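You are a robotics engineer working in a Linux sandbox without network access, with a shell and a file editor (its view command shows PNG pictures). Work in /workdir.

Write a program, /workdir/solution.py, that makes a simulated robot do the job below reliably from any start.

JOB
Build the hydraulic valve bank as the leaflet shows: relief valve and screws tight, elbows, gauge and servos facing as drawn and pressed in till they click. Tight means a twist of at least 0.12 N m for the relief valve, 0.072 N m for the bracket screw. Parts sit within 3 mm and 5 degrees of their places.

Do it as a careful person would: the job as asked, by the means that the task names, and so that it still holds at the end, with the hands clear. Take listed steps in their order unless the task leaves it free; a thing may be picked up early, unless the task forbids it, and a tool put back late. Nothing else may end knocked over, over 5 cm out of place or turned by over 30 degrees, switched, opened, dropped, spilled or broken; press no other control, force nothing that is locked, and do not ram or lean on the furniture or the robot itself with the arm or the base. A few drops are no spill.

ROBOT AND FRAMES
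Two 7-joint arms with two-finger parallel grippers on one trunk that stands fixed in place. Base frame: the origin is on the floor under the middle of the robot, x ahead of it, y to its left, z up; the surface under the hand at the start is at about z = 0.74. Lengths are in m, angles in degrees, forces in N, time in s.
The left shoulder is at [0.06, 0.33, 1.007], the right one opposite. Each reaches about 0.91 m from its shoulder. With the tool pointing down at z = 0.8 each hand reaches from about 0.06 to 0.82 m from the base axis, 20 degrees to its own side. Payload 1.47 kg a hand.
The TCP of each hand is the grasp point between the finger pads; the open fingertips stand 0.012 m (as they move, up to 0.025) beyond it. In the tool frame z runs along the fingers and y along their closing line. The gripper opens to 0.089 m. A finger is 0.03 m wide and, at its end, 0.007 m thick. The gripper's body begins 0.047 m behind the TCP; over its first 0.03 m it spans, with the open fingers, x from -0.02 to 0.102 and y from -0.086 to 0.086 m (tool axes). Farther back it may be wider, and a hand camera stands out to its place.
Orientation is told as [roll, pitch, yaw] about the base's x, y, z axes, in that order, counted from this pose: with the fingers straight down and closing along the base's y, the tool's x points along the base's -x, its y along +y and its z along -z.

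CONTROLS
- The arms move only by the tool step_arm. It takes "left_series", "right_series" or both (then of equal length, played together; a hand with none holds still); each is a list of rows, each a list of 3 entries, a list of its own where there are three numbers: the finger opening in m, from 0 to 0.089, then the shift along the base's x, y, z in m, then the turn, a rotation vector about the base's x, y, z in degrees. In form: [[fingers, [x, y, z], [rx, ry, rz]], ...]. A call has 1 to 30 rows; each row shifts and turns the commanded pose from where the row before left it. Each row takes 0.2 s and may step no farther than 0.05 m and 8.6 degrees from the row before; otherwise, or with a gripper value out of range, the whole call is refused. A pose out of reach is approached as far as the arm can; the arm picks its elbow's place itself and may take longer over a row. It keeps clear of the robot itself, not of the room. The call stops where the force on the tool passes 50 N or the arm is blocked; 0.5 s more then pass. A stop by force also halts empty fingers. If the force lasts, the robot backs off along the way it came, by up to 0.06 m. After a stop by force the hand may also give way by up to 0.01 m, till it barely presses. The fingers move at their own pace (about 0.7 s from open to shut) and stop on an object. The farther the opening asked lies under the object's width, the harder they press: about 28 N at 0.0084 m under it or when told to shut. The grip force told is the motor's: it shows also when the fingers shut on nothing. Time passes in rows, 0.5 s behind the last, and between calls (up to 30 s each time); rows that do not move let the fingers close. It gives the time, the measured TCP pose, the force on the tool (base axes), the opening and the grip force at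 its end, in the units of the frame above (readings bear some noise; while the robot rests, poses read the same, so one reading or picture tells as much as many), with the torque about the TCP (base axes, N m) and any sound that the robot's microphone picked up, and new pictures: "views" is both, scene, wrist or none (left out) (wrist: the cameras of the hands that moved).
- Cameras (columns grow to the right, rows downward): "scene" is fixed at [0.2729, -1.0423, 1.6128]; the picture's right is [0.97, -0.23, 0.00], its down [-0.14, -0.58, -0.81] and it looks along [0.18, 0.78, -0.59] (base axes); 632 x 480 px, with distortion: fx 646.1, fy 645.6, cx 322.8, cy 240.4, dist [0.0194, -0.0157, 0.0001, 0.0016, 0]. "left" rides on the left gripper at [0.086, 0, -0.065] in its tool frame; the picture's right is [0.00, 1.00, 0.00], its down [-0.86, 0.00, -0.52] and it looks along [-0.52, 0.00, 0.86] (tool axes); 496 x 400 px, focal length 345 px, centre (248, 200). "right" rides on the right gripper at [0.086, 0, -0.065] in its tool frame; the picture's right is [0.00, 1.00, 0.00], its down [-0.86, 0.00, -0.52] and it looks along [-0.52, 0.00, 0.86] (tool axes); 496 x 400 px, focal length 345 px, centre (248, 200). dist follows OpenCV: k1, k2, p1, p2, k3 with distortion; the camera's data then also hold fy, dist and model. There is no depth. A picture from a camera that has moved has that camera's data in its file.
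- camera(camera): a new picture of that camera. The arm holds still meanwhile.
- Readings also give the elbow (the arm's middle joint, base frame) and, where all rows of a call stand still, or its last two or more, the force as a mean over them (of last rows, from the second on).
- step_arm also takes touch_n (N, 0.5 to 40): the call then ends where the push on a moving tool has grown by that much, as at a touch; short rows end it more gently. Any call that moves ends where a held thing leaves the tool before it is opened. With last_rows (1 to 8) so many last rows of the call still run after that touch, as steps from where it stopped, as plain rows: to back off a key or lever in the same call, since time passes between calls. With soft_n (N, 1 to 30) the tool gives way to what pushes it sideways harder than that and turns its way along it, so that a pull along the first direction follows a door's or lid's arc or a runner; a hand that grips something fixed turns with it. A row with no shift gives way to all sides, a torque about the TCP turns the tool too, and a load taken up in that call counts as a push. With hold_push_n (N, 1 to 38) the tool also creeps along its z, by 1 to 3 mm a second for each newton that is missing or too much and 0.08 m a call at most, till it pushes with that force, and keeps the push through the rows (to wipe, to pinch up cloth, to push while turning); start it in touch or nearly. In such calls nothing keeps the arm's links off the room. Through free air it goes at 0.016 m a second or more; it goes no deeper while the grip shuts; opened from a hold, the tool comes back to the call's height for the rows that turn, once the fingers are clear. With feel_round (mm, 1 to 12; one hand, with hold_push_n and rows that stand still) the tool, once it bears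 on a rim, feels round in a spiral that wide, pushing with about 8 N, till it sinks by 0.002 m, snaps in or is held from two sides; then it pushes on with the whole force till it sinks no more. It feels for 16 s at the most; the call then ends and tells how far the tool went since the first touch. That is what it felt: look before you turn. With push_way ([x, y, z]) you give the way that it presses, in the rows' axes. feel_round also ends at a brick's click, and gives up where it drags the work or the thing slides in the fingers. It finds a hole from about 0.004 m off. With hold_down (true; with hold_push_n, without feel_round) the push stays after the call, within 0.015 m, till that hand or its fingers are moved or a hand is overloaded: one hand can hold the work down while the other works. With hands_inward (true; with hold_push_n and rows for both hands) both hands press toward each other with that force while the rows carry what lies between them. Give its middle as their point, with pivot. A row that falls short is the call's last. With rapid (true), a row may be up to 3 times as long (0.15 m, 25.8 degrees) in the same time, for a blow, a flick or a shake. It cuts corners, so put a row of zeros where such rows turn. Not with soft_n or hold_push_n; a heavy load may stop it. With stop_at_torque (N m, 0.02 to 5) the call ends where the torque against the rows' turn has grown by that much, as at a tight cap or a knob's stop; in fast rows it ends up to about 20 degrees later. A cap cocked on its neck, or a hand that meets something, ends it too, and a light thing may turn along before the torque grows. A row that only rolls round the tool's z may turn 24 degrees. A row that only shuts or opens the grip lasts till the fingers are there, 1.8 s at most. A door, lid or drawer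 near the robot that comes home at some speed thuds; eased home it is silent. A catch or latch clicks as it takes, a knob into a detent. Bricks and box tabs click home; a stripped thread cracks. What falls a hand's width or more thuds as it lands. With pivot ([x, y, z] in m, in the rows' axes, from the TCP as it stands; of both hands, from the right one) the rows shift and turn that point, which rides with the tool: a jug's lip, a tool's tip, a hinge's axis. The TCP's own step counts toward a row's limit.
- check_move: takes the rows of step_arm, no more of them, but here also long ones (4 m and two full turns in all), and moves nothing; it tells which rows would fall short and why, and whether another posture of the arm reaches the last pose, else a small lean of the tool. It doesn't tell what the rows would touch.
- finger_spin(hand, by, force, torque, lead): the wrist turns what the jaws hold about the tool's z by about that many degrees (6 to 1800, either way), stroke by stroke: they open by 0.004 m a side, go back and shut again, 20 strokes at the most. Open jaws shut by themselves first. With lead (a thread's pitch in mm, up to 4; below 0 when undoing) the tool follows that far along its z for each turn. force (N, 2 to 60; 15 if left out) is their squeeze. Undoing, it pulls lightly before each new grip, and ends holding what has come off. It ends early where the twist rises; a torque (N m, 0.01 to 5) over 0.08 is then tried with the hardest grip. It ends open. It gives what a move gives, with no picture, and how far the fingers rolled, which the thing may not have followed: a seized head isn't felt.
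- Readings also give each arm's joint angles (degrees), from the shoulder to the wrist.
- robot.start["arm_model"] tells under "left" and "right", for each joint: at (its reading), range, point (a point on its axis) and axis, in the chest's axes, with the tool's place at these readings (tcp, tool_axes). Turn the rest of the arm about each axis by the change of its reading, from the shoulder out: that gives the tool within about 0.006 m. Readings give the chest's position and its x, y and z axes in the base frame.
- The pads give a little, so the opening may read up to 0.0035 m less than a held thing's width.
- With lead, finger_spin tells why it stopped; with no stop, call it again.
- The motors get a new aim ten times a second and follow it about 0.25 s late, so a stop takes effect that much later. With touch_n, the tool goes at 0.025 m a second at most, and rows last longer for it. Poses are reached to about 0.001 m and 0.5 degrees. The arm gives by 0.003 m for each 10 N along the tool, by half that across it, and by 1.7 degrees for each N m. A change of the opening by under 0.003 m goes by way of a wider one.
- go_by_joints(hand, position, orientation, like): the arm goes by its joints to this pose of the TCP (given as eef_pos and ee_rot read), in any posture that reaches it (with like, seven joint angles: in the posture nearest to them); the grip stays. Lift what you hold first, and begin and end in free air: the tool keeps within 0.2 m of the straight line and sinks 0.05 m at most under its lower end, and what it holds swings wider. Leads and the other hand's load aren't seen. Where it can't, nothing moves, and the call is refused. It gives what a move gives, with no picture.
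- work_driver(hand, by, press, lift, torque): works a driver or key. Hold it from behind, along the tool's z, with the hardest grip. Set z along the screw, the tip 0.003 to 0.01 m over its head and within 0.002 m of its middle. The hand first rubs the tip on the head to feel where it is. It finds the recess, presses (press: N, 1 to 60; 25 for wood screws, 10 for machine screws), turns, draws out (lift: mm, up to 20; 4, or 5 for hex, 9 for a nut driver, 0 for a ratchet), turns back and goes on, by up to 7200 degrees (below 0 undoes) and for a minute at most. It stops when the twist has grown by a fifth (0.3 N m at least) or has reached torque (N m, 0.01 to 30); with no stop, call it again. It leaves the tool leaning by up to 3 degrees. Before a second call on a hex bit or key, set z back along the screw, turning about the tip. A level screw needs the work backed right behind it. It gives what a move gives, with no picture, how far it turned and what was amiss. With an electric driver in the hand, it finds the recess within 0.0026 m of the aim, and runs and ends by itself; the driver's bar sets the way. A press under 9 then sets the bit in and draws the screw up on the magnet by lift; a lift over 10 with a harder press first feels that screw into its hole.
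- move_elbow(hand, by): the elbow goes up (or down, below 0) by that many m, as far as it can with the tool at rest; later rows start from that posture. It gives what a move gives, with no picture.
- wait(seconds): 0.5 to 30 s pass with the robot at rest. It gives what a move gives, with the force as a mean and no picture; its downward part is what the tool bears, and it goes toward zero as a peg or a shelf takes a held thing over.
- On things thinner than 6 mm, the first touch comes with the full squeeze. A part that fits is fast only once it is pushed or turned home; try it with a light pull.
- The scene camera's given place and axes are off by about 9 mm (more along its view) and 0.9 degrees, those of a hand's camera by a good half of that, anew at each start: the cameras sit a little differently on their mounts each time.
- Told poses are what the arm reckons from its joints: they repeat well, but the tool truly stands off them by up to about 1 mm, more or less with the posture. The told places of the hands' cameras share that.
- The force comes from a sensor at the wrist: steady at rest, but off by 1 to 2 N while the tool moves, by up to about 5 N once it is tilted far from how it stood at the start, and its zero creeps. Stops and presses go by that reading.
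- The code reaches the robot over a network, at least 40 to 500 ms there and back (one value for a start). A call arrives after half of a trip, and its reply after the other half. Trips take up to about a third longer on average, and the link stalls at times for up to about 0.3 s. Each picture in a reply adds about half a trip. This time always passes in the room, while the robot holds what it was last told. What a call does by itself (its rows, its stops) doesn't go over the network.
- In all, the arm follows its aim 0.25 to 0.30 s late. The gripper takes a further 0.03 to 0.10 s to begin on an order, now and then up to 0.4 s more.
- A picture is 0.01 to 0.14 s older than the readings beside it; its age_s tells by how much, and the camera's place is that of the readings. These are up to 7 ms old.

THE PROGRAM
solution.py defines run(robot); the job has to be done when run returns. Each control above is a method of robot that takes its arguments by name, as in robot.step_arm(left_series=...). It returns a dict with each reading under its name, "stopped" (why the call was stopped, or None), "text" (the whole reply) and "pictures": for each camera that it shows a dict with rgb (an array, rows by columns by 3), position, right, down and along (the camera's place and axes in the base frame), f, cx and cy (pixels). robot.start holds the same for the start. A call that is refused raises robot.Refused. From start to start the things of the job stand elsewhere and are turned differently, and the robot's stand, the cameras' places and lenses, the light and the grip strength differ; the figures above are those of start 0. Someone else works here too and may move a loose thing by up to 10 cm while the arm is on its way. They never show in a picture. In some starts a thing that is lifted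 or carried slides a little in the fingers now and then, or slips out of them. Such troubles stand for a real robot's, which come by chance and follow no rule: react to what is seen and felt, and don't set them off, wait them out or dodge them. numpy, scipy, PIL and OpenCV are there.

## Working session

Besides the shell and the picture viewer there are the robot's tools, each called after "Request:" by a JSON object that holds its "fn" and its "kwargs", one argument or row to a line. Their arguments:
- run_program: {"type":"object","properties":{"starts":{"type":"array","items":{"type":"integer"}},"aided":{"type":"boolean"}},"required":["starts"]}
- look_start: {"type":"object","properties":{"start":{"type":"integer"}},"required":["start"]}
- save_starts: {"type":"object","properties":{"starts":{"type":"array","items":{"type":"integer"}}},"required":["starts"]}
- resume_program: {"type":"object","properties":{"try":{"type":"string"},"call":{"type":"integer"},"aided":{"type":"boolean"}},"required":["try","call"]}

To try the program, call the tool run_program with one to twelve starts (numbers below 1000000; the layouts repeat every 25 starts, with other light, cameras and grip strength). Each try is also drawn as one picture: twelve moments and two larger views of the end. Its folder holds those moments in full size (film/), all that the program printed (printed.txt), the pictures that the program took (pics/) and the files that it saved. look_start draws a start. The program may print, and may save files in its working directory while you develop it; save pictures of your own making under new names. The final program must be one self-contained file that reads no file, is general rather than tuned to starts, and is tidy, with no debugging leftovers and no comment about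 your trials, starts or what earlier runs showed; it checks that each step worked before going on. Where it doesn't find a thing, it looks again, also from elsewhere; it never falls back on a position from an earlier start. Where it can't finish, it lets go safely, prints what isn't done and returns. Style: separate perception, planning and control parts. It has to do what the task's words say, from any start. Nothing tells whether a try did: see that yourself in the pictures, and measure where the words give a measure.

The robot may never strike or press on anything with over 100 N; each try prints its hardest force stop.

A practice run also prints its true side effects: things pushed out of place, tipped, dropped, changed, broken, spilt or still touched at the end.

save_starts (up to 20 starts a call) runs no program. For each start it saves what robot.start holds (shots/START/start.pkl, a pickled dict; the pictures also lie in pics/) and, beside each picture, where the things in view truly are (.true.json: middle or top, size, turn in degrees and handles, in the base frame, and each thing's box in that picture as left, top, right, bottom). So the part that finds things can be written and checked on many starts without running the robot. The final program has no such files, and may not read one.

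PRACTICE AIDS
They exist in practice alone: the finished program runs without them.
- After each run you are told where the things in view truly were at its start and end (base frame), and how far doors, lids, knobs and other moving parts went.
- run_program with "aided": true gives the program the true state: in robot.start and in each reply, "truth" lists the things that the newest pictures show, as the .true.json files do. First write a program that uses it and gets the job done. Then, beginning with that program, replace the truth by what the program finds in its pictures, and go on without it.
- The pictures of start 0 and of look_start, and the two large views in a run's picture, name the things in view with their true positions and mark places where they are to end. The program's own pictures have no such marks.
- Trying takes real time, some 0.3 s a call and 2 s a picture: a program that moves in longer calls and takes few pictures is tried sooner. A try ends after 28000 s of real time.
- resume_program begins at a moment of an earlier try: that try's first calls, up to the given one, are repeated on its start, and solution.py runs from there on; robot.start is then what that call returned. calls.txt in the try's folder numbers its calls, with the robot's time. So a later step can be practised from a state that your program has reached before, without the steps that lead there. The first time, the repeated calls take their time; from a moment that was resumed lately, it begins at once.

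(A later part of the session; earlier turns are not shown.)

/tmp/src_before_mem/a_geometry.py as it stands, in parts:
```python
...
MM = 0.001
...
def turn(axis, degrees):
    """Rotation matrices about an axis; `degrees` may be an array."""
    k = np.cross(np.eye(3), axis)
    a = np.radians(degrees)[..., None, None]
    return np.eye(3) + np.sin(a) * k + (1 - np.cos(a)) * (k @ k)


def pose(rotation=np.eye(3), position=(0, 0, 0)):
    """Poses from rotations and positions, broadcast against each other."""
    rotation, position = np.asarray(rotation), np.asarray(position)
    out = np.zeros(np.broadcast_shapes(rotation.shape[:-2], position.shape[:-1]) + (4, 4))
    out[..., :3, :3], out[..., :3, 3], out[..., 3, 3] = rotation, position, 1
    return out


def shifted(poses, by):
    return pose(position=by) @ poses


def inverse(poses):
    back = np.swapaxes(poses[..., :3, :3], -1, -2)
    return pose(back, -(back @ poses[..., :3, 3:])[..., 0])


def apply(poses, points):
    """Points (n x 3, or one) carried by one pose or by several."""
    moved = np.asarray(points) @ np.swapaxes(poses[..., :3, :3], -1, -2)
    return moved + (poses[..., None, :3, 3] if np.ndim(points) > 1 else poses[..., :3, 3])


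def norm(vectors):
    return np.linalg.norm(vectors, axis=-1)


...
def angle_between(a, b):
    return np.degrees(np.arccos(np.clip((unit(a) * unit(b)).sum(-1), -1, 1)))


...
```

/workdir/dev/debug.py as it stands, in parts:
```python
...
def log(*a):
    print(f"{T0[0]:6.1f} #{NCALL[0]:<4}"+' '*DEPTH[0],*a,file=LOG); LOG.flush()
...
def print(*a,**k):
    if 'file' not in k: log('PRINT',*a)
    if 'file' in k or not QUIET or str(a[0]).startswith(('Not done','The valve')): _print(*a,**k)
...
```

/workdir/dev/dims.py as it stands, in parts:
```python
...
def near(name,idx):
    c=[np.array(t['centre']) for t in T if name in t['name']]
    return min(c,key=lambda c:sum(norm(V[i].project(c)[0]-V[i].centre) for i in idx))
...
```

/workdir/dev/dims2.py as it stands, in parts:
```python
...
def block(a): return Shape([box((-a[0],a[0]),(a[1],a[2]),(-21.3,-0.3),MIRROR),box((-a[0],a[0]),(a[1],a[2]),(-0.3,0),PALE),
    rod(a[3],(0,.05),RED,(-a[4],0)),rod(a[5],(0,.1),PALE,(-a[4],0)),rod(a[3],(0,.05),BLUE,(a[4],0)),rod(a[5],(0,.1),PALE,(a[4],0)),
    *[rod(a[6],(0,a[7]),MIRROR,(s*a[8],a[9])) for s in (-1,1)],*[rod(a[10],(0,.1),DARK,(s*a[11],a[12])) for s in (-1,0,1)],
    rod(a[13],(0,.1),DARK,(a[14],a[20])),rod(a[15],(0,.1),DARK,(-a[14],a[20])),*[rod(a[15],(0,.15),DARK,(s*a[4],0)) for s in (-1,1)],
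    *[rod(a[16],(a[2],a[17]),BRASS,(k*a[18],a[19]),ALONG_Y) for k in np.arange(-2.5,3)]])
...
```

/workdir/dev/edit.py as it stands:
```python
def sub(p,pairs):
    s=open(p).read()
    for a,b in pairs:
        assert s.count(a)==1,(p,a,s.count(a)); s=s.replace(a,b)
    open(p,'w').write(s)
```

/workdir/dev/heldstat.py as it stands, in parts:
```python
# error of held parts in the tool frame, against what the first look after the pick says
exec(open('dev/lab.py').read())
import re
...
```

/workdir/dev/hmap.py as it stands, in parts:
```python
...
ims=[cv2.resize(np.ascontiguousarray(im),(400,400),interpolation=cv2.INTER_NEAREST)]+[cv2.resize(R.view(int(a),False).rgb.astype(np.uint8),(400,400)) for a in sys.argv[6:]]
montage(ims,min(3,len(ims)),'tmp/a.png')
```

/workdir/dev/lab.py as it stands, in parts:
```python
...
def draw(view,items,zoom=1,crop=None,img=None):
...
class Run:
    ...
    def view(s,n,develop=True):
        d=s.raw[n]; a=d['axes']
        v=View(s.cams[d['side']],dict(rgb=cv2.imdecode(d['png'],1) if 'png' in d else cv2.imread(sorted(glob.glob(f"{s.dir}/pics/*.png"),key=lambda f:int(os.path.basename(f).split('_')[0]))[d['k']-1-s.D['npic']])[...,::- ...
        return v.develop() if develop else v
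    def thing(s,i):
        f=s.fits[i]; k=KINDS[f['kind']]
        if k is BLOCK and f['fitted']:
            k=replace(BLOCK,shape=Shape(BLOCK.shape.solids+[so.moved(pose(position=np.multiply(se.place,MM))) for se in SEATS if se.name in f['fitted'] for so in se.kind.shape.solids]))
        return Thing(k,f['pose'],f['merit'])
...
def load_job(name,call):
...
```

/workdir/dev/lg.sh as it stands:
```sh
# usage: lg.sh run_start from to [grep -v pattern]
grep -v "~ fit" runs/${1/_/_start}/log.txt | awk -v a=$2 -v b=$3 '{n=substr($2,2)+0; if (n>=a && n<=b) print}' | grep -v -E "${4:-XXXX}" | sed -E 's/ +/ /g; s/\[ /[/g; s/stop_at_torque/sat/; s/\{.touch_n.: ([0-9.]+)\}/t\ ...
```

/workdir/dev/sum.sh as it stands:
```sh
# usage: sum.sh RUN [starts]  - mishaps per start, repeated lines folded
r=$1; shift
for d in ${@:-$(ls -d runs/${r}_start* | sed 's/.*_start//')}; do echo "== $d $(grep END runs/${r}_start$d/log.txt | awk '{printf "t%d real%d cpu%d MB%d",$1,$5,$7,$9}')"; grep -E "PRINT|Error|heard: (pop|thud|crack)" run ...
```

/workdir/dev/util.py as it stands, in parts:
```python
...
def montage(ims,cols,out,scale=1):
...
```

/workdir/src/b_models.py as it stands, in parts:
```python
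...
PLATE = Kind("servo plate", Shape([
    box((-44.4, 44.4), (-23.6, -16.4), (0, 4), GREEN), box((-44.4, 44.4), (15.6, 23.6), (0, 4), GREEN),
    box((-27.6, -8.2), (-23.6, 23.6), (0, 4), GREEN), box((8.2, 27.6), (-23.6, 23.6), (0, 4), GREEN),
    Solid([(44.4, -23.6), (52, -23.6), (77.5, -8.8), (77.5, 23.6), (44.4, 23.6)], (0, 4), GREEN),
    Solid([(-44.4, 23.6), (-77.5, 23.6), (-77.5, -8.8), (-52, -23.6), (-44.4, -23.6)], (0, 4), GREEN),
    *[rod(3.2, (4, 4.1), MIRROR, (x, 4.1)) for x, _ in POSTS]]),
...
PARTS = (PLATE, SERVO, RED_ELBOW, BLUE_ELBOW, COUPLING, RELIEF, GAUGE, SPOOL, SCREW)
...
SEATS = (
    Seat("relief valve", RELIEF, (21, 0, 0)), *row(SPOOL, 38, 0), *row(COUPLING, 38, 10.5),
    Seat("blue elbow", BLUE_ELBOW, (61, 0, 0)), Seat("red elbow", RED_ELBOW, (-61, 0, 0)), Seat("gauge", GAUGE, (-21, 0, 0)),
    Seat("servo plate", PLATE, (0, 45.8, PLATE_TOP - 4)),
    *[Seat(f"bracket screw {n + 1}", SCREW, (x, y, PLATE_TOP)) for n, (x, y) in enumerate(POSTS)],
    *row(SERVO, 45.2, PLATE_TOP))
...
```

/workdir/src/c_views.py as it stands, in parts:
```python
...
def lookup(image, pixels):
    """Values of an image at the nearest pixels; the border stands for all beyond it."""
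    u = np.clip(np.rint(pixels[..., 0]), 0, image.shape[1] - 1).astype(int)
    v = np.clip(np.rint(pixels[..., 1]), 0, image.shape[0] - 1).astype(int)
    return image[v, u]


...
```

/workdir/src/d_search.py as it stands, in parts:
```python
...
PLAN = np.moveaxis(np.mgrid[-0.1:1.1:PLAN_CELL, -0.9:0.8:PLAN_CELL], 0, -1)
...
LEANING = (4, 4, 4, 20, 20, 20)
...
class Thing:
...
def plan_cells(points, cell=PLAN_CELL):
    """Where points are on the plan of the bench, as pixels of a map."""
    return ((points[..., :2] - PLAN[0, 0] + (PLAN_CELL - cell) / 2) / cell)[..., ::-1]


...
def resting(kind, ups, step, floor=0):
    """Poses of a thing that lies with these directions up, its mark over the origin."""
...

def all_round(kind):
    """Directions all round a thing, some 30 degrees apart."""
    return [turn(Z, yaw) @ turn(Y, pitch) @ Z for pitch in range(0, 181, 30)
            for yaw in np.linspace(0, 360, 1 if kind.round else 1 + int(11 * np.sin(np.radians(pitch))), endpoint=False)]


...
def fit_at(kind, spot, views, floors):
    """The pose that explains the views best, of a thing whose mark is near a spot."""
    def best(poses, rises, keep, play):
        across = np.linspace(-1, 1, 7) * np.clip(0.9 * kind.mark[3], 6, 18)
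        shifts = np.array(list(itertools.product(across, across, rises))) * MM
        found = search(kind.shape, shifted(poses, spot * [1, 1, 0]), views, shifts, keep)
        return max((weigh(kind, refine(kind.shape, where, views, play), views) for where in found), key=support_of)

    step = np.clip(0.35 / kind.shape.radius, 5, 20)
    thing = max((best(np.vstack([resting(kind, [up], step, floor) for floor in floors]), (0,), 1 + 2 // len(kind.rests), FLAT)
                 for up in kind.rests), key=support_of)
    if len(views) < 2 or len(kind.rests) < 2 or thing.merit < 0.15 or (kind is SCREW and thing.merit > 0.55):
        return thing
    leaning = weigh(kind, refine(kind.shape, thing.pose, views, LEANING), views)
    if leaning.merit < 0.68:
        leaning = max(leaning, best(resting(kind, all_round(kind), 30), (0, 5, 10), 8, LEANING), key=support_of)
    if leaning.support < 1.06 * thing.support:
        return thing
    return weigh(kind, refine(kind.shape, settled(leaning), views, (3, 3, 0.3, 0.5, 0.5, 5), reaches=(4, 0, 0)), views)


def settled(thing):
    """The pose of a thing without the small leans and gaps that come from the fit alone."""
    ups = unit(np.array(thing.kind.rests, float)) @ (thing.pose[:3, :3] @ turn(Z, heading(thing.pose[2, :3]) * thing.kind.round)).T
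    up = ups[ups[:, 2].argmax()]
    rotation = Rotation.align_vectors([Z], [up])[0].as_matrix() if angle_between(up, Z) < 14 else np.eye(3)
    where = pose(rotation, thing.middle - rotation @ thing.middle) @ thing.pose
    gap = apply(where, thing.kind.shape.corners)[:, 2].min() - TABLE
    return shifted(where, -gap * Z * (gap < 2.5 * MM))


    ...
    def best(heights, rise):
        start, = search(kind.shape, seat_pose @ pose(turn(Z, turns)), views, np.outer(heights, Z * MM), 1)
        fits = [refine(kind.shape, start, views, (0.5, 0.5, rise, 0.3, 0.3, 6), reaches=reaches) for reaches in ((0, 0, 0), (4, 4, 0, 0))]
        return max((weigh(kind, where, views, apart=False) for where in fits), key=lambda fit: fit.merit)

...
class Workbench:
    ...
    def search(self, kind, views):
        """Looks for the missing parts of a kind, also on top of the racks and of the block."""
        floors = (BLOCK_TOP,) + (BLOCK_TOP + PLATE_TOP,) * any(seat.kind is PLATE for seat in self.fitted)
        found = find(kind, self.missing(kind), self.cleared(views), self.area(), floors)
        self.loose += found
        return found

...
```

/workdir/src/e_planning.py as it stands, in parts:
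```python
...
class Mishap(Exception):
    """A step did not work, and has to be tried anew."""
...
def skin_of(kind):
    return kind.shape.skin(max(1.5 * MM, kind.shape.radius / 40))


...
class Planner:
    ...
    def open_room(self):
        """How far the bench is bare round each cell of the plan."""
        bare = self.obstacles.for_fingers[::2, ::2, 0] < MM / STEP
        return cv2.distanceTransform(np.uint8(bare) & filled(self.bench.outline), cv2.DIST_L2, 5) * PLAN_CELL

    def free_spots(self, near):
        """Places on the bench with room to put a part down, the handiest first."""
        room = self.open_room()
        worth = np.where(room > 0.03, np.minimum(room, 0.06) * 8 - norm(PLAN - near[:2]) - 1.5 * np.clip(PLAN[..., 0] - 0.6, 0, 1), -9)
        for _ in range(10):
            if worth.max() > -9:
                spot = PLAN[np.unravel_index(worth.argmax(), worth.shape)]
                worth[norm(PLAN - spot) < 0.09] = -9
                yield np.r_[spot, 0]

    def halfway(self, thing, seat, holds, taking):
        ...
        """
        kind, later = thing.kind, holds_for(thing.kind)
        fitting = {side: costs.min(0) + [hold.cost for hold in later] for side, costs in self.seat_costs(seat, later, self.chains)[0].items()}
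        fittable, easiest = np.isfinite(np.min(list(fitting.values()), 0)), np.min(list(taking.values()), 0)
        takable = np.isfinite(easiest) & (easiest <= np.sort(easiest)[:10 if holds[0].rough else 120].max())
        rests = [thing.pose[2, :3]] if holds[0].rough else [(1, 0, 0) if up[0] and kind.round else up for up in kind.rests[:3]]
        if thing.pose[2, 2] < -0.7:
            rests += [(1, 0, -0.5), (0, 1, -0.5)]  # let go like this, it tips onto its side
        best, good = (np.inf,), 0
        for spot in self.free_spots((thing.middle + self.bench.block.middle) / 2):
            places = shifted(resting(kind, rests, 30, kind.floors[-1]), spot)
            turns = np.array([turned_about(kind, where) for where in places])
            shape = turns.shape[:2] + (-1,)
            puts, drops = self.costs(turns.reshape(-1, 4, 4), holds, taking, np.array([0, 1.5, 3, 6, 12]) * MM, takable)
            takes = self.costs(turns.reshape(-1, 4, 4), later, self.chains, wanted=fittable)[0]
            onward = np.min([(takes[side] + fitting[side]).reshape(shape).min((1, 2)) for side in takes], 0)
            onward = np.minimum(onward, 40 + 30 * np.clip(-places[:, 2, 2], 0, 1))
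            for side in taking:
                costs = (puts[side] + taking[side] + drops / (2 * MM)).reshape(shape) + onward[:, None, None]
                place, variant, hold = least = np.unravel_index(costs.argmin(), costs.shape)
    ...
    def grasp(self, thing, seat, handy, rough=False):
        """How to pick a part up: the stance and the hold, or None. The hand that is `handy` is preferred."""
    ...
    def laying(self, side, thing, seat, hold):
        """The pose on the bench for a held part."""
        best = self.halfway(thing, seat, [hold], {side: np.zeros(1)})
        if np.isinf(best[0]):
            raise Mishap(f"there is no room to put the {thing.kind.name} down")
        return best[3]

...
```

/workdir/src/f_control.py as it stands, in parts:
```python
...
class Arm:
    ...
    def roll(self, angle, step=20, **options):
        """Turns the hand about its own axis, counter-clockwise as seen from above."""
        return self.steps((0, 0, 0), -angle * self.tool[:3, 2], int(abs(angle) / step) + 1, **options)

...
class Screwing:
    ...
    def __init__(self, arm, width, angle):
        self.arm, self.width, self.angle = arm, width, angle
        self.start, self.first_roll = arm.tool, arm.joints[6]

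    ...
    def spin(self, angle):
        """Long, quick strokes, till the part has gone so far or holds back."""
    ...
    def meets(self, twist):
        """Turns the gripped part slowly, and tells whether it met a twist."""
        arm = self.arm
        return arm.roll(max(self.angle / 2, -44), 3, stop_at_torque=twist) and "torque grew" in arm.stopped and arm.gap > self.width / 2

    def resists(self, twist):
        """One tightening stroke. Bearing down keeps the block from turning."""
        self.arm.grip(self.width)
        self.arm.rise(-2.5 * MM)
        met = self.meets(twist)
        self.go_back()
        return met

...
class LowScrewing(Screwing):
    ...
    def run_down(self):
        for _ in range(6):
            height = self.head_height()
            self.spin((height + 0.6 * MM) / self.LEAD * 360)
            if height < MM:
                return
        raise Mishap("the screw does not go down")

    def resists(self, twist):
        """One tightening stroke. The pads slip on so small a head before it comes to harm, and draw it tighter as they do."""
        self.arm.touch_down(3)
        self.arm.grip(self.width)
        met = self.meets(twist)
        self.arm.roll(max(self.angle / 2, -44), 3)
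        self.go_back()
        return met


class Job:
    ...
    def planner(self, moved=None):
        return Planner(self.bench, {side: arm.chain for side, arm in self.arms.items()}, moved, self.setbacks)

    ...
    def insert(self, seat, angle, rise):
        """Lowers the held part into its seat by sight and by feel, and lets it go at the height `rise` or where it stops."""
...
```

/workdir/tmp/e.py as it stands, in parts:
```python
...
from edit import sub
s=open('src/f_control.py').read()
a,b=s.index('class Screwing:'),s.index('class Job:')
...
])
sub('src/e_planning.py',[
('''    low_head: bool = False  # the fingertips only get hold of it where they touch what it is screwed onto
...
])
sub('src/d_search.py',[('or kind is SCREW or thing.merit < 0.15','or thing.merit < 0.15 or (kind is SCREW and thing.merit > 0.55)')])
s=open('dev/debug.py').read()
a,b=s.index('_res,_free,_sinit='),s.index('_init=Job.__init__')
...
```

Request:
{"fn": "run_program", "kwargs": {
  "starts": [10,12,5,6,9,17,19,23],
  "aided": true
}}

```text
start 10: the program ran to its end; ended at 734 s after 483 calls; force stops 0; side effects: none; picture: runs/044_start10/film.png
truly, at the start (base frame, m): valve block middle [0.615, 0.097, 0.767], turned -91.0 degrees; valve spool middle [0.72, 0.343, 0.756], turned -174.0 degrees; shaft coupling middle [0.502, 0.061, 0.748], turned -6.0 degrees; valve spool middle [0.472, 0.267, 0.756], turned 80.0 degrees; shaft coupling middle [0.462, -0.005, 0.748], turned -8.0 degrees; valve spool middle [0.731, 0.391, 0.756], turned -70.0 degrees; shaft coupling middle [0.511, 0.241, 0.748], turned 136.0 degrees; servo plate middle [0.725, 0.101, 0.754], turned -75.0 degrees; valve servo middle [0.47, 0.165, 0.747], turned -37.0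 degrees; valve servo middle [0.679, 0.438, 0.747], turned -22.0 degrees; valve servo middle [0.58, 0.242, 0.747], turned -47.0 degrees; red elbow middle [0.452, -0.097, 0.746], turned -64.0 degrees; blue elbow middle [0.508, -0.27, 0.746], turned 16.0 degrees; pressure gauge middle [0.51, 0.0, 0.754], turned -90.0 degrees; relief valve middle [0.522, 0.152, 0.754], turned -52.0 degrees; bracket screw middle [0.808, 0.153, 0.748], turned -132.0 degrees
truly, at the end (base frame, m): valve block middle [0.614, 0.097, 0.767], turned -95.0 degrees; valve spool middle [0.72, 0.343, 0.756], turned -174.0 degrees; valve spool middle [0.731, 0.391, 0.756], turned -70.0 degrees; servo plate middle [0.632, 0.096, 0.794], turned -95.0 degrees; valve servo middle [0.679, 0.438, 0.747], turned -22.0 degrees; valve servo middle [0.58, 0.242, 0.747], turned -47.0 degrees; blue elbow middle [0.508, -0.27, 0.746], turned 16.0 degrees; relief valve middle [0.584, 0.079, 0.767], turned -102.0 degrees; bracket screw middle [0.63, 0.029, 0.794], turned 121.0 degrees; lifting magnet middle [0.52, -0.575, 0.762], turned -90.0 degrees; quick coupler middle [0.521, -0.474, 0.756], turned -100.0 degrees; breaker attachment middle [0.647, -0.546, 0.756], turned -35.0 degrees; spool block middle [0.503, 0.339, 0.752], turned -89.0 degrees
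Not done: spool 1, spool 2, spool 3, coupling 1, coupling 2, coupling 3, blue elbow, red elbow, gauge, servo 1, servo 2, servo 3

start 12: the program ran to its end; ended at 792 s after 526 calls; force stops 0; side effects: none; picture: runs/044_start12/film.png
truly, at the start (base frame, m): valve block middle [0.506, -0.392, 0.767], turned -92.0 degrees; valve spool middle [0.677, -0.127, 0.756], turned -138.0 degrees; shaft coupling middle [0.674, -0.241, 0.748], turned 63.0 degrees; valve spool middle [0.793, -0.252, 0.756], turned 96.0 degrees; shaft coupling middle [0.38, -0.347, 0.748], turned -102.0 degrees; valve spool middle [0.732, -0.458, 0.756], turned -81.0 degrees; shaft coupling middle [0.393, -0.436, 0.748], turned -134.0 degrees; servo plate middle [0.58, -0.51, 0.754], turned -135.0 degrees; valve servo middle [0.877, -0.392, 0.747], turned 157.0 degrees; valve servo middle [0.77, -0.424, 0.747], turned 57.0 degrees; valve servo middle [0.694, -0.407, 0.747], turned -79.0 degrees; red elbow middle [0.597, -0.567, 0.746], turned 140.0 degrees; blue elbow middle [0.279, -0.44, 0.746], turned -77.0 degrees; pressure gauge middle [0.173, -0.617, 0.754], turned -148.0 degrees; relief valve middle [0.505, -0.582, 0.754], turned -85.0 degrees; bracket screw middle [0.414, -0.517, 0.748], turned 47.0 degrees
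truly, at the end (base frame, m): valve block middle [0.506, -0.396, 0.767], turned -102.0 degrees; valve spool middle [0.677, -0.127, 0.756], turned -138.0 degrees; shaft coupling middle [0.674, -0.241, 0.748], turned 63.0 degrees; valve spool middle [0.793, -0.252, 0.756], turned 96.0 degrees; shaft coupling middle [0.38, -0.347, 0.748], turned -102.0 degrees; valve spool middle [0.732, -0.458, 0.756], turned -81.0 degrees; shaft coupling middle [0.393, -0.436, 0.748], turned -134.0 degrees; servo plate middle [0.523, -0.4, 0.794], turned -102.0 degrees; valve servo middle [0.877, -0.392, 0.747], turned 157.0 degrees; valve servo middle [0.77, -0.424, 0.747], turned 57.0 degrees; valve servo middle [0.694, -0.407, 0.747], turned -79.0 degrees; red elbow middle [0.597, -0.567, 0.746], turned 140.0 degrees; blue elbow middle [0.279, -0.44, 0.746], turned -77.0 degrees; pressure gauge middle [0.173, -0.617, 0.754], turned -148.0 degrees; relief valve middle [0.474, -0.411, 0.767], turned -62.0 degrees; bracket screw middle [0.513, -0.466, 0.794], turned -113.0 degrees
Not done: spool 1, spool 2, spool 3, coupling 1, coupling 2, coupling 3, blue elbow, red elbow, gauge, servo 1, servo 2, servo 3

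start 5: the program ran to its end; ended at 992 s after 581 calls; force stops 0; side effects: none; picture: runs/044_start5/film.png
truly, at the start (base frame, m): valve block middle [0.566, 0.062, 0.767], turned -86.0 degrees; valve spool middle [0.504, 0.379, 0.756], turned 93.0 degrees; shaft coupling middle [0.726, 0.271, 0.748], turned 161.0 degrees; valve spool middle [0.509, 0.296, 0.756], turned 50.0 degrees; shaft coupling middle [0.523, 0.196, 0.748], turned -86.0 degrees; valve spool middle [0.403, -0.003, 0.756], turned -78.0 degrees; shaft coupling middle [0.557, 0.247, 0.748], turned -146.0 degrees; servo plate middle [0.684, -0.008, 0.754], turned -115.0 degrees; valve servo middle [0.437, 0.126, 0.747], turned 29.0 degrees; valve servo middle [0.471, 0.029, 0.747], turned 109.0 degrees; valve servo middle [0.596, 0.429, 0.747], turned 87.0 degrees; red elbow middle [0.41, -0.099, 0.746], turned -56.0 degrees; blue elbow middle [0.511, -0.184, 0.746], turned 60.0 degrees; pressure gauge middle [0.523, -0.31, 0.754], turned 153.0 degrees; relief valve middle [0.522, -0.069, 0.754], turned 36.0 degrees; bracket screw middle [0.485, 0.09, 0.748], turned -110.0 degrees
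truly, at the end (base frame, m): valve block middle [0.565, 0.063, 0.767], turned -91.0 degrees; valve spool middle [0.504, 0.379, 0.756], turned 93.0 degrees; valve spool middle [0.509, 0.296, 0.756], turned 50.0 degrees; shaft coupling middle [0.523, 0.196, 0.748], turned -86.0 degrees; valve spool middle [0.403, -0.003, 0.756], turned -78.0 degrees; shaft coupling middle [0.557, 0.247, 0.748], turned -146.0 degrees; servo plate middle [0.582, 0.063, 0.794], turned -91.0 degrees; valve servo middle [0.437, 0.126, 0.747], turned 29.0 degrees; valve servo middle [0.471, 0.029, 0.747], turned 109.0 degrees; valve servo middle [0.596, 0.429, 0.747], turned 87.0 degrees; red elbow middle [0.41, -0.099, 0.746], turned -56.0 degrees; blue elbow middle [0.511, -0.184, 0.746], turned 60.0 degrees; pressure gauge middle [0.523, -0.31, 0.754], turned 153.0 degrees; relief valve middle [0.536, 0.042, 0.767], turned 114.0 degrees; bracket screw middle [0.588, 0.129, 0.794], turned 102.0 degrees; bracket screw middle [0.585, -0.005, 0.794], turned 113.0 degrees
Not done: spool 1, spool 2, spool 3, coupling 1, coupling 2, coupling 3, blue elbow, red elbow, gauge, servo 1, servo 2, servo 3

start 6: the program ran to its end; ended at 860 s after 536 calls; force stops 0; side effects: none; picture: runs/044_start6/film.png
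truly, at the start (base frame, m): valve block middle [0.65, -0.005, 0.767], turned -78.0 degrees; valve spool middle [0.793, 0.225, 0.756], turned 67.0 degrees; shaft coupling middle [0.579, 0.325, 0.748], turned -83.0 degrees; valve spool middle [0.498, 0.271, 0.756], turned 104.0 degrees; shaft coupling middle [0.519, -0.09, 0.748], turned -74.0 degrees; valve spool middle [0.54, 0.01, 0.756], turned 47.0 degrees; shaft coupling middle [0.603, 0.112, 0.748], turned 145.0 degrees; servo plate middle [0.796, 0.014, 0.754], turned -68.0 degrees; valve servo middle [0.542, 0.097, 0.747], turned -99.0 degrees; valve servo middle [0.642, 0.168, 0.747], turned -136.0 degrees; valve servo middle [0.707, 0.354, 0.747], turned -92.0 degrees; red elbow middle [0.81, -0.106, 0.746], turned -174.0 degrees; blue elbow middle [0.618, -0.132, 0.746], turned 28.0 degrees; pressure gauge middle [0.539, -0.154, 0.754], turned 123.0 degrees; relief valve middle [0.53, -0.046, 0.754], turned 155.0 degrees; bracket screw middle [0.61, -0.371, 0.748], turned -100.0 degrees
truly, at the end (base frame, m): valve block middle [0.652, -0.006, 0.767], turned -82.0 degrees; valve spool middle [0.793, 0.225, 0.756], turned 67.0 degrees; shaft coupling middle [0.579, 0.325, 0.748], turned -83.0 degrees; valve spool middle [0.498, 0.271, 0.756], turned 104.0 degrees; shaft coupling middle [0.519, -0.09, 0.748], turned -74.0 degrees; valve spool middle [0.54, 0.01, 0.756], turned 47.0 degrees; shaft coupling middle [0.603, 0.112, 0.748], turned 145.0 degrees; servo plate middle [0.669, -0.003, 0.794], turned -81.0 degrees; valve servo middle [0.542, 0.097, 0.747], turned -99.0 degrees; valve servo middle [0.642, 0.168, 0.747], turned -136.0 degrees; valve servo middle [0.707, 0.354, 0.747], turned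 -92.0 degrees; red elbow middle [0.81, -0.106, 0.746], turned -174.0 degrees; blue elbow middle [0.618, -0.132, 0.746], turned 28.0 degrees; pressure gauge middle [0.539, -0.154, 0.754], turned 123.0 degrees; relief valve middle [0.627, -0.031, 0.767], turned 76.0 degrees; bracket screw middle [0.683, -0.069, 0.794], turned -11.0 degrees
Not done: spool 1, spool 2, spool 3, coupling 1, coupling 2, coupling 3, blue elbow, red elbow, gauge, servo 1, servo 2, servo 3

start 9: the program ran to its end; ended at 783 s after 507 calls; force stops 0; side effects: none; picture: runs/044_start9/film.png
truly, at the start (base frame, m): valve block middle [0.608, -0.08, 0.767], turned -87.0 degrees; valve spool middle [0.522, -0.026, 0.756], turned 27.0 degrees; shaft coupling middle [0.542, 0.235, 0.748], turned 152.0 degrees; valve spool middle [0.54, -0.149, 0.756], turned -174.0 degrees; shaft coupling middle [0.58, 0.148, 0.748], turned 147.0 degrees; valve spool middle [0.528, 0.029, 0.756], turned -78.0 degrees; shaft coupling middle [0.47, 0.121, 0.748], turned 93.0 degrees; servo plate middle [0.723, -0.097, 0.754], turned -93.0 degrees; valve servo middle [0.589, 0.056, 0.747], turned 145.0 degrees; valve servo middle [0.761, 0.114, 0.747], turned -179.0 degrees; valve servo middle [0.778, 0.026, 0.747], turned -97.0 degrees; red elbow middle [0.632, -0.351, 0.746], turned -170.0 degrees; blue elbow middle [0.593, -0.397, 0.746], turned -176.0 degrees; pressure gauge middle [0.7, -0.21, 0.754], turned -119.0 degrees; relief valve middle [0.765, -0.215, 0.754], turned -15.0 degrees; bracket screw middle [0.497, -0.469, 0.748], turned -57.0 degrees
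truly, at the end (base frame, m): valve block middle [0.609, -0.081, 0.767], turned -93.0 degrees; shaft coupling middle [0.542, 0.235, 0.748], turned 152.0 degrees; shaft coupling middle [0.58, 0.148, 0.748], turned 147.0 degrees; servo plate middle [0.626, -0.081, 0.794], turned -93.0 degrees; valve servo middle [0.589, 0.056, 0.747], turned 145.0 degrees; valve servo middle [0.761, 0.114, 0.747], turned -179.0 degrees; valve servo middle [0.778, 0.026, 0.747], turned -97.0 degrees; red elbow middle [0.632, -0.351, 0.746], turned -170.0 degrees; blue elbow middle [0.593, -0.397, 0.746], turned -176.0 degrees; pressure gauge middle [0.7, -0.21, 0.754], turned -119.0 degrees; relief valve middle [0.579, -0.1, 0.767], turned 77.0 degrees; quick coupler middle [0.521, -0.674, 0.756], turned -100.0 degrees; lifting magnet middle [0.52, -0.775, 0.762], turned -90.0 degrees; breaker attachment middle [0.647, -0.746, 0.756], turned -35.0 degrees; fitting block middle [0.52, -0.32, 0.751], turned -90.0 degrees
Not done: spool 1, spool 2, spool 3, coupling 1, coupling 2, coupling 3, blue elbow, red elbow, gauge, servo 1, servo 2, servo 3

start 17: the program ran to its end; ended at 997 s after 536 calls; force stops 0; side effects: none; picture: runs/044_start17/film.png
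truly, at the start (base frame, m): valve block middle [0.558, 0.068, 0.767], turned -102.0 degrees; valve spool middle [0.663, 0.327, 0.756], turned -85.0 degrees; shaft coupling middle [0.672, 0.189, 0.748], turned 89.0 degrees; valve spool middle [0.714, 0.157, 0.756], turned -170.0 degrees; shaft coupling middle [0.717, 0.398, 0.748], turned -17.0 degrees; valve spool middle [0.433, 0.105, 0.756], turned -56.0 degrees; shaft coupling middle [0.417, 0.258, 0.748], turned -58.0 degrees; servo plate middle [0.694, 0.052, 0.754], turned -89.0 degrees; valve servo middle [0.595, 0.232, 0.767], turned 71.0 degrees; valve servo middle [0.502, 0.426, 0.747], turned -13.0 degrees; valve servo middle [0.71, 0.265, 0.747], turned -77.0 degrees; red elbow middle [0.469, -0.009, 0.746], turned 47.0 degrees; blue elbow middle [0.592, -0.184, 0.746], turned -128.0 degrees; pressure gauge middle [0.714, -0.066, 0.754], turned 83.0 degrees; relief valve middle [0.492, -0.31, 0.754], turned -40.0 degrees; bracket screw middle [0.454, -0.06, 0.748], turned -111.0 degrees
truly, at the end (base frame, m): valve block middle [0.557, 0.066, 0.767], turned -104.0 degrees; valve spool middle [0.663, 0.327, 0.756], turned -85.0 degrees; valve spool middle [0.714, 0.157, 0.756], turned -170.0 degrees; shaft coupling middle [0.717, 0.398, 0.748], turned -17.0 degrees; servo plate middle [0.575, 0.062, 0.794], turned -104.0 degrees; valve servo middle [0.502, 0.426, 0.747], turned -13.0 degrees; valve servo middle [0.71, 0.265, 0.747], turned -77.0 degrees; red elbow middle [0.469, -0.009, 0.746], turned 47.0 degrees; blue elbow middle [0.592, -0.184, 0.746], turned -128.0 degrees; pressure gauge middle [0.714, -0.066, 0.754], turned 83.0 degrees; relief valve middle [0.525, 0.053, 0.767], turned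 -8.0 degrees; bracket screw middle [0.562, -0.004, 0.794], turned 45.0 degrees; lifting magnet middle [0.47, -0.625, 0.762], turned -90.0 degrees; quick coupler middle [0.471, -0.524, 0.756], turned -100.0 degrees; breaker attachment middle [0.597, -0.596, 0.756], turned -35.0 degrees
Not done: spool 1, spool 2, spool 3, coupling 1, coupling 2, coupling 3, blue elbow, red elbow, gauge, servo 1, servo 2, servo 3

start 19: the program ran to its end; ended at 1094 s after 546 calls; force stops 0; side effects: none; picture: runs/044_start19/film.png
truly, at the start (base frame, m): valve block middle [0.658, 0.013, 0.767], turned 87.0 degrees; valve spool middle [0.783, 0.256, 0.756], turned -22.0 degrees; shaft coupling middle [0.794, 0.158, 0.748], turned -85.0 degrees; valve spool middle [0.505, -0.004, 0.756], turned 109.0 degrees; shaft coupling middle [0.63, 0.153, 0.748], turned 71.0 degrees; valve spool middle [0.526, 0.337, 0.756], turned -5.0 degrees; shaft coupling middle [0.589, -0.056, 0.748], turned 8.0 degrees; servo plate middle [0.806, -0.032, 0.754], turned -99.0 degrees; valve servo middle [0.797, 0.096, 0.747], turned -42.0 degrees; valve servo middle [0.543, 0.057, 0.747], turned 52.0 degrees; valve servo middle [0.568, -0.004, 0.747], turned -168.0 degrees; red elbow middle [0.525, -0.15, 0.746], turned 86.0 degrees; blue elbow middle [0.626, -0.305, 0.746], turned -44.0 degrees; pressure gauge middle [0.511, -0.319, 0.754], turned -135.0 degrees; relief valve middle [0.598, -0.369, 0.754], turned -158.0 degrees; bracket screw middle [0.499, 0.129, 0.748], turned -152.0 degrees
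truly, at the end (base frame, m): valve block middle [0.66, 0.016, 0.767], turned 82.0 degrees; valve spool middle [0.783, 0.256, 0.756], turned -22.0 degrees; shaft coupling middle [0.794, 0.158, 0.748], turned -85.0 degrees; valve spool middle [0.505, -0.004, 0.756], turned 109.0 degrees; shaft coupling middle [0.63, 0.153, 0.748], turned 71.0 degrees; valve spool middle [0.526, 0.337, 0.756], turned -5.0 degrees; shaft coupling middle [0.589, -0.056, 0.748], turned 8.0 degrees; servo plate middle [0.53, -0.086, 0.765], turned -59.0 degrees; valve servo middle [0.797, 0.096, 0.747], turned -42.0 degrees; valve servo middle [0.543, 0.057, 0.747], turned 52.0 degrees; valve servo middle [0.568, -0.004, 0.747], turned -168.0 degrees; red elbow middle [0.525, -0.15, 0.746], turned 86.0 degrees; blue elbow middle [0.626, -0.305, 0.746], turned -44.0 degrees; pressure gauge middle [0.511, -0.319, 0.754], turned -135.0 degrees; relief valve middle [0.691, 0.033, 0.767], turned -116.0 degrees; bracket screw middle [0.499, 0.129, 0.748], turned -152.0 degrees
Not done: spool 1, spool 2, spool 3, coupling 1, coupling 2, coupling 3, blue elbow, red elbow, gauge, servo plate, bracket screw 1, bracket screw 2, servo 1, servo 2, servo 3

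start 23: the program ran to its end; ended at 899 s after 554 calls; force stops 0; side effects: none; picture: runs/044_start23/film.png
truly, at the start (base frame, m): valve block middle [0.604, 0.042, 0.767], turned 8.0 degrees; valve spool middle [0.523, 0.12, 0.756], turned -17.0 degrees; shaft coupling middle [0.783, 0.383, 0.748], turned -128.0 degrees; valve spool middle [0.764, 0.267, 0.756], turned 46.0 degrees; shaft coupling middle [0.612, 0.157, 0.748], turned -97.0 degrees; valve spool middle [0.531, 0.173, 0.756], turned -119.0 degrees; shaft coupling middle [0.572, 0.403, 0.748], turned 5.0 degrees; servo plate middle [0.79, 0.045, 0.754], turned -79.0 degrees; valve servo middle [0.639, 0.407, 0.747], turned 150.0 degrees; valve servo middle [0.812, 0.207, 0.747], turned -138.0 degrees; valve servo middle [0.752, 0.331, 0.757], turned -87.0 degrees; red elbow middle [0.622, -0.073, 0.746], turned -4.0 degrees; blue elbow middle [0.515, -0.062, 0.746], turned -120.0 degrees; pressure gauge middle [0.827, -0.073, 0.754], turned -39.0 degrees; relief valve middle [0.591, -0.288, 0.754], turned 46.0 degrees; bracket screw middle [0.521, -0.163, 0.748], turned 120.0 degrees
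truly, at the end (base frame, m): valve block middle [0.607, 0.042, 0.767], turned 4.0 degrees; valve spool middle [0.523, 0.12, 0.756], turned -17.0 degrees; shaft coupling middle [0.783, 0.383, 0.748], turned -128.0 degrees; valve spool middle [0.764, 0.267, 0.756], turned 46.0 degrees; shaft coupling middle [0.612, 0.157, 0.748], turned -97.0 degrees; valve spool middle [0.531, 0.173, 0.756], turned -119.0 degrees; shaft coupling middle [0.572, 0.403, 0.748], turned 5.0 degrees; servo plate middle [0.605, 0.059, 0.794], turned 4.0 degrees; valve servo middle [0.639, 0.407, 0.747], turned 150.0 degrees; valve servo middle [0.812, 0.207, 0.747], turned -138.0 degrees; valve servo middle [0.752, 0.331, 0.757], turned -87.0 degrees; red elbow middle [0.622, -0.073, 0.746], turned -4.0 degrees; blue elbow middle [0.515, -0.062, 0.746], turned -120.0 degrees; pressure gauge middle [0.827, -0.073, 0.754], turned -39.0 degrees; relief valve middle [0.63, 0.015, 0.767], turned -67.0 degrees; bracket screw middle [0.672, 0.068, 0.794], turned 7.0 degrees
Not done: spool 1, spool 2, spool 3, coupling 1, coupling 2, coupling 3, blue elbow, red elbow, gauge, servo 1, servo 2, servo 3
```

```bash
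cd /workdir; cat > dev/strokes.sh <<'EOF'
r=$1; shift
for s in ${@:-$(ls -d runs/${r}_start* | sed 's/.*_start//')}; do echo -n "== $s"; grep -E "STROKE|fasten (br|rel)" runs/${r}_start$s/log.txt | sed -E 's/ +/ /g; s/^ //; s/0\.([0-9]{3})\b/\1/g; s/\.0\)/)/; s/, /,/g' | awk '/fasten/{printf "\n%s%s: ",substr($4,1,1),($4=="bracket"?$6:""); next} {y=($NF=="None"?"":$NF)} /__init__/{printf "%s ",y; next} /head_height/{printf "h%s ",$5; next} /spin/{printf "spin%s ",y; next} {printf "%s%s%s ", $5,substr($6,1,1),y}'; echo; done | cut -c1-330
EOF
bash dev/strokes.sh 044; bash dev/sum.sh 044 | grep -v "Not done"
```

```text
== 10
r: (-18,771,-92) spin(62,767,-93) 0.08F(19,767,-93) 0.08T(1,767,-93) 0.16T(-8,767,-93) 
b1: (-52,799,-93) h4.63 spin(-58,794,-92) h-0.37 spin(-68,794,-92) 043T(-70,794,-92) 085F(-75,794,-93) 078T(-77,794,-93) 
b2:  h4.43 spin h-0.17 spin 043T 085T 
== 12
r: (28,771,-92) spin(124,768,-96) 0.08F(80,767,-96) 0.08T(49,767,-96) 0.16T(40,767,-96) 
b1: (-175,799,-96) h4.83 spin(167,794,-100) h-0.07 spin(166,794,-100) 043T(164,794,-99) 085T(162,794,-99) 
b2:  h5.53 spin h-0.37 spin 043T 085T 
== 17
r: (84,771,-102) spin(170,767,-104) 0.08F(126,767,-103) 0.08T(103,767,-103) 0.16T(96,767,-103) 
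b1: (165,799,-103) h4.63 spin(163,794,-104) h-0.17 spin(155,794,-104) 043T(152,794,-104) 085F(149,794,-104) 078F(146,794,-104) 072F(144,794,-104) 065T(144,794,-104) 
b2: (168,799,-104) h4.73 spin(156,794,-104) h-0.07 spin(155,794,-104) 043T(155,794,-104) 085F(153,794,-104) 078F(152,794,-104) 072F(150,794,-104) 065F(149,794,-104) 058T(149,794,-104) 
== 19
r: (150,771,88) spin(-112,768,82) 0.08F(-156,767,82) 0.08T(172,767,82) 0.16T(162,767,82) 
== 23
r: (-82,771,8) spin(1,767,6) 0.08F(-42,767,6) 0.08T(-61,767,6) 0.16T(-71,767,6) 
b1:  h4.63 spin h0.03 spin 043T 085F 078F 072T 
b2: (39,799,5) h4.53 spin(18,798,5) h2.73 spin(14,794,5) h-0.17 spin(10,794,5) 043T(9,794,5) 085F(7,794,5) 078F(6,794,4) 072F(5,794,4) 065F(3,794,4) 058T(3,794,4) 
== 5
r: (-167,771,-86) spin(-64,768,-89) 0.08F(-108,767,-89) 0.08T(-148,767,-89) 0.16T(-154,767,-89) 
b1: (-140,799,-88) h4.73 spin(26,795,-89) h0.13 spin(29,795,-89) 043F(-59,795,-89) 043F(-145,794,-89) 043T(-161,794,-89) 085F(-165,794,-89) 078T(-166,794,-90) 
b2:  h4.63 spin h-0.37 spin 043T 085F 078F 072T 
== 6
r: (144,771,-78) spin(-134,767,-80) 0.08F(-178,767,-79) 0.08T(166,767,-79) 0.16T(158,767,-80) 
b1: (-137,799,-80) h4.73 spin(-152,794,-80) h-0.07 spin(-153,794,-80) 043T(-155,794,-80) 085F(-158,794,-81) 078T(-160,794,-80) 
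b2: (92,799,-80) h4.63 spin(-74,795,-82) h0.13 spin(-75,795,-82) 043F(-163,795,-82) 043F(111,794,-82) 043T(81,794,-82) 085F(76,794,-82) 078F(74,794,-81) 072F(73,794,-82) 065F(72,794,-82) 058T(71,794,-82) 
== 9
r: (160,771,-88) spin(-120,767,-89) 0.08F(-164,767,-89) 0.08T(178,767,-89) 0.16T(170,767,-89) 
b1:  h4.43 spin h0.13 spin 043T 085T 
b2: (-88,799,-92) h4.23 spin(-86,794,-93) h-0.37 spin(-106,794,-92) 043T(-107,794,-93) 085T(-109,794,-93) 
== 10 t734 real823 cpu64 MB378
== 12 t791 real847 cpu78 MB363
  #186 bracket screw 1: the fingers did not shut squarely on the part
== 17 t996 real1099 cpu66 MB384
== 19 t1094 real1066 cpu280 MB385
== 23 t899 real1001 cpu71 MB351
== 5 t992 real1121 cpu106 MB382
== 6 t859 real1010 cpu63 MB380
== 9 t783 real879 cpu66 MB382
```

```bash
cd /workdir; python - <<'EOF'
import sys; sys.path.insert(0,'dev')
from edit import sub
sub('src/f_control.py',[
('''            self.spin((height + 0.6 * MM) / self.LEAD * 360)
            if height < MM:
                return
        raise Mishap("the screw does not go down")
''','''            if height < MM:
                for _ in np.arange(-110, height / self.LEAD * 360, -2 * self.short):
                    self.resists(0.04)
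                return
            self.spin(height / self.LEAD * 360 + 270)
        raise Mishap("the screw does not go down")
'''),
('''        self.arm, self.width, self.angle = arm, width, angle
''','''        self.arm, self.width, self.angle, self.short = arm, width, angle, max(angle / 2, -44)
'''),
('arm.roll(max(self.angle / 2, -44), 3, stop_at_torque=twist)','arm.roll(self.short, 3, stop_at_torque=twist)'),
('self.arm.roll(max(self.angle / 2, -44), 3)','self.arm.roll(self.short, 3)'),
])
EOF
W=185 bash dev/lg.sh 044_19 140 600 "moved|travel|park| off |step|HELD|follow" | cut -c8- | head -50
```

```text
#141 STROKE resists 0.08 True (172, 0.767, 82.0)
#149 STROKE resists 0.16 True (162, 0.767, 82.0)
#150 check relief valve
#151 ~ seated 33 (v151) relief valve m0.93 [691.1 32.1 760.7] yaw85.5 up[0 0 100] e[0.1 -0.9 -0.3] tyaw-116.0 tilt0
#151 = find_placed -3.429 
#151 fill servo plate
#151 examine servo plate m0.72 [805.1 -31.3 753.8] yaw-99.4 up[0 0 100] e[-0.9 0.7 1.8] tyaw-99.0 tilt0
#156 = search (servo plate m0.62 [805.9 -32.9 754.3] yaw-99.1 up[0 0 100] e[-0.1 -0.9 2.3] tyaw-99.0 tilt0) [4s]
#156 fetch servo plate m0.62 [805.9 -32.9 754.3] yaw-99.1 up[0 0 100] e[-0.1 -0.9 2.3] tyaw-99.0 tilt0 servo plate
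#156 = grasp (right [807.2 -33.1 779.5] tilt30 q[27 70 -6 48 -19 38 48], hold w55 slant30 [-13.9 -0. 21.2]) [4s]
#169 = seating None 
#169 lay_down servo plate
#169 = laying [533.4 -83.5 744. ] up[0 0 100] 
#175 examine servo plate m0.00 [533.4 -83.5 744. ] yaw-60.0 up[0 0 100] e[-272.6 -51.5 -52. ] tyaw-99.0 tilt0
#180 = search () 
#180 look_for servo plate
#184 = search () 
#184 look_for servo plate
#184 survey
#227 look_for servo plate
#227 survey
#266 look_for servo plate
#266 survey
#305 look_for servo plate
#305 survey
#344 look_for servo plate
#344 survey
#383 look_for servo plate
#383 survey
#424 look_for servo plate
#424 survey
#463 look_for servo plate
#463 survey
#502 look_for servo plate
#502 survey
#546 PRINT Not done: spool 1, spool 2, spool 3, coupling 1, coupling 2, coupling 3, blue elbow, red elbow, gauge, servo plate, bracket screw 1, bracket screw 2, servo 1, servo 2,
#546 END real 1066.1283271312714 cpu 280.270386856 MB 385
```

View /workdir/runs/044_start19/film.png

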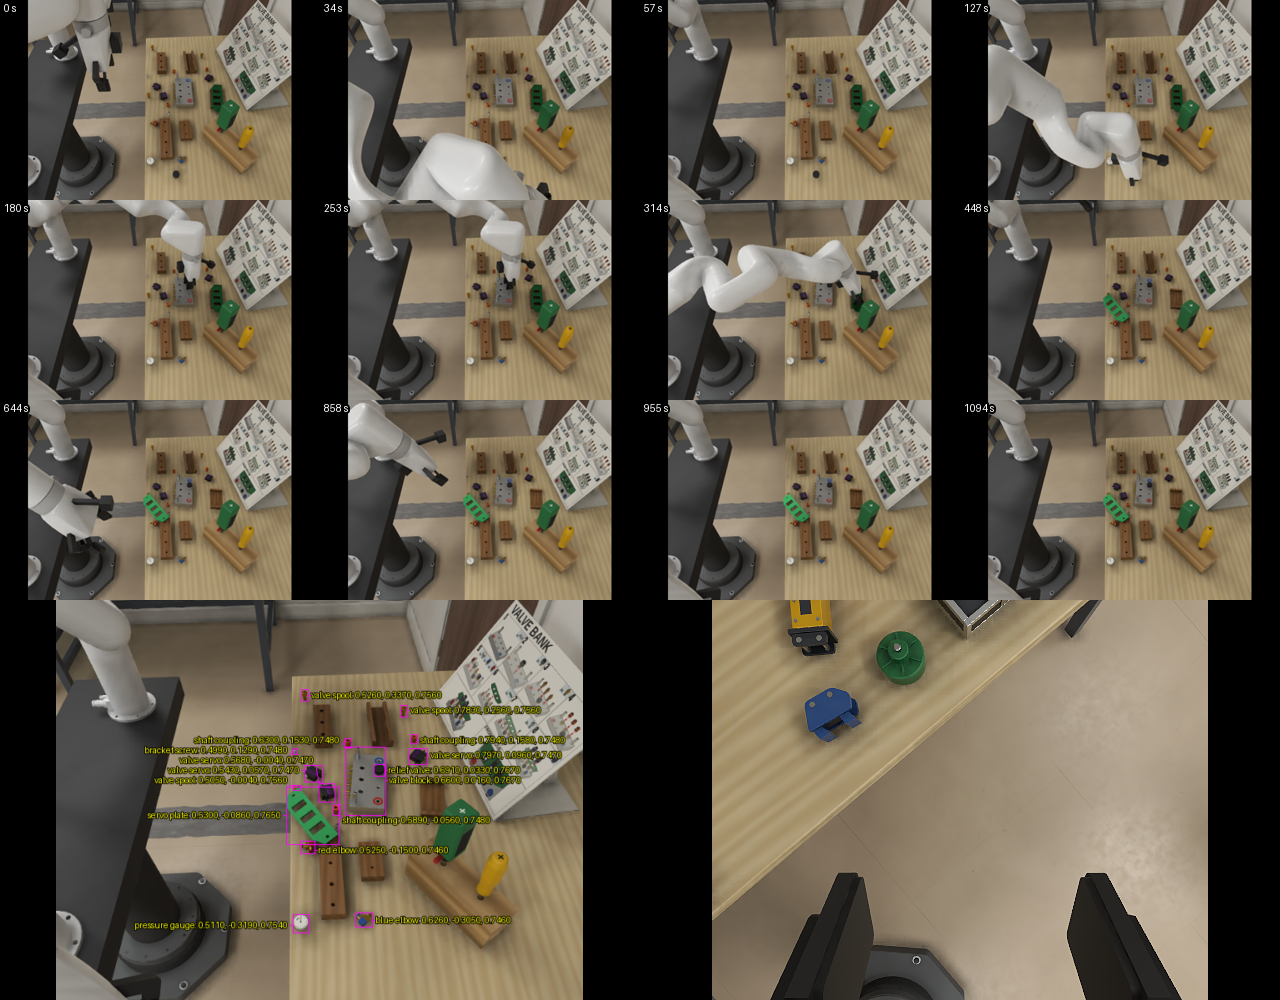

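```bash
cd /workdir; python - <<'EOF'
import sys; sys.path.insert(0,'dev')
from edit import sub
sub('src/e_planning.py',[
('''        best, good = (np.inf,), 0
        for spot in self.free_spots((thing.middle + self.bench.block.middle) / 2):
            places = shifted(resting(kind, rests, 30, kind.floors[-1]), spot)
''','''        best, good = (np.inf,), 0
        for places in self.free_places(resting(kind, rests, 30, kind.floors[-1]), kind, (thing.middle + self.bench.block.middle) / 2):
'''),
('''    def free_spots(self, near):
        """Places on the bench with room to put a part down, the handiest first."""
        room = self.open_room()
        worth = np.where(room > 0.03, np.minimum(room, 0.06) * 8 - norm(PLAN - near[:2]) - 1.5 * np.clip(PLAN[..., 0] - 0.6, 0, 1), -9)
        for _ in range(10):
            if worth.max() > -9:
                spot = PLAN[np.unravel_index(worth.argmax(), worth.shape)]
                worth[norm(PLAN - spot) < 0.09] = -9
                yield np.r_[spot, 0]
''','''    def free_places(self, poses, kind, near):
        """Spot by spot, the handiest first, those of a part's resting poses for which there is room."""
        room, plenty = self.open_room(), max(0.06, kind.shape.radius + 0.01)
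        worth = np.where(room > 0.03, np.minimum(room, plenty) * 8 - norm(PLAN - near[:2]) - 1.5 * np.clip(PLAN[..., 0] - 0.6, 0, 1), -9)
        for _ in range(12):
            spot = PLAN[np.unravel_index(worth.argmax(), worth.shape)]
            worth[norm(PLAN - spot) < 0.09] = -9
            places = shifted(poses, np.r_[spot, 0])
            fits = lookup(room, plan_cells(apply(places, skin_of(kind)[::5]))).min(1) > 6 * MM
            if fits.any():
                yield places[fits]
'''),
])
sub('src/d_search.py',[
('len(kind.rests) < 2 or','kind not in PARTS or'),
('''    if leaning.merit < 0.68:
        leaning = max(leaning, best(resting(kind, all_round(kind), 30), (0, 5, 10), 8, LEANING), key=support_of)
''','''    if leaning.merit < 0.68:
        leaning = max(leaning, best(resting(kind, leans(kind), 10 if kind is PLATE else 30), (0, 5, 10), 8, LEANING), key=support_of)
'''),
('''def all_round(kind):
    """Directions all round a thing, some 30 degrees apart."""
''','''def leans(kind):
    """The directions in a part that may point up while it leans on something."""
    if kind is PLATE:
        return [turn(axis, tilt) @ Z for axis, tilts in ((X, (-25, -12, 12, 25)), (Y, (-18, -9, 9, 18))) for tilt in tilts]
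'''),
('angle_between(up, Z) < 14 else','angle_between(up, Z) < min(14, 0.4 / thing.kind.shape.radius) else'),
])
EOF
cat > tmp/t.py <<'EOF'
exec(open('dev/lab.py').read())
R=Run('044_start19'); print([v['n'] for v in R.D['views'] if 150<v['n']<230])
ims=[]
for call,ns in ((175,[n for n in R.raw if 175<n<=180]),(180,[n for n in R.raw if 180<n<=184]),(150,[n for n in R.raw if 151<n<=156])):
    job=load_job('044_19',call); job.bench.loose=[t for t in job.bench.loose if t.kind is not PLATE]
    V=[R.view(n) for n in ns]; t0=time.time(); f=job.bench.search(PLATE,V)
    print([(t.merit,t.middle*1000,t.pose[2,:3]) for t in f],[x for x in V[0].truth if x['name']=='servo plate'][0]['tilt'],time.time()-t0)
    for t in f: ims+=[draw(v,[(PLATE.shape,t.pose)]) for v in V]
    if call==180 and f:
        g=job.planner(f[0]).grasp(f[0],SEATS[10],'right'); print(g and (g[0].side,g[0].tool[:3,3],angle_between(g[0].tool[:3,2],-Z)))
job=load_job('044_19',169); arm=job.arm; t0=time.time()
print(job.planner().laying(arm.side,Thing(PLATE,arm.tool@arm.held.pose),SEATS[10],replace(arm.hold,tool=inverse(arm.held.pose))),time.time()-t0)
montage(ims,3,'tmp/a.png')
EOF
python tmp/t.py
```

```text
[151, 154, 156, 163, 169, 178, 180, 182, 184, 187, 189, 191, 193, 195, 197, 199, 202, 205, 210, 212, 214, 216, 218, 220, 222, 224, 227, 229]
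[(np.float64(0.6124651157789326), array([529.12, -86.55, 766.  ]), array([0.03, 0.29, 0.96]))] 17 1.6626863479614258
[(np.float64(0.7039737469493129), array([528.81, -85.99, 766.24]), array([0.03, 0.28, 0.96]))] 17 0.7888014316558838
('right', array([ 0.52, -0.09,  0.78]), np.float64(16.43563676902959))
[(np.float64(0.6152332148676067), array([805.89, -32.86, 756.31]), array([-0.,  0.,  1.]))] 0 2.6572413444519043
[[-0.    1.    0.    0.68]
 [-1.   -0.    0.   -0.39]
 [ 0.    0.    1.    0.74]
 [ 0.    0.    0.    1.  ]] 1.284773826599121
```

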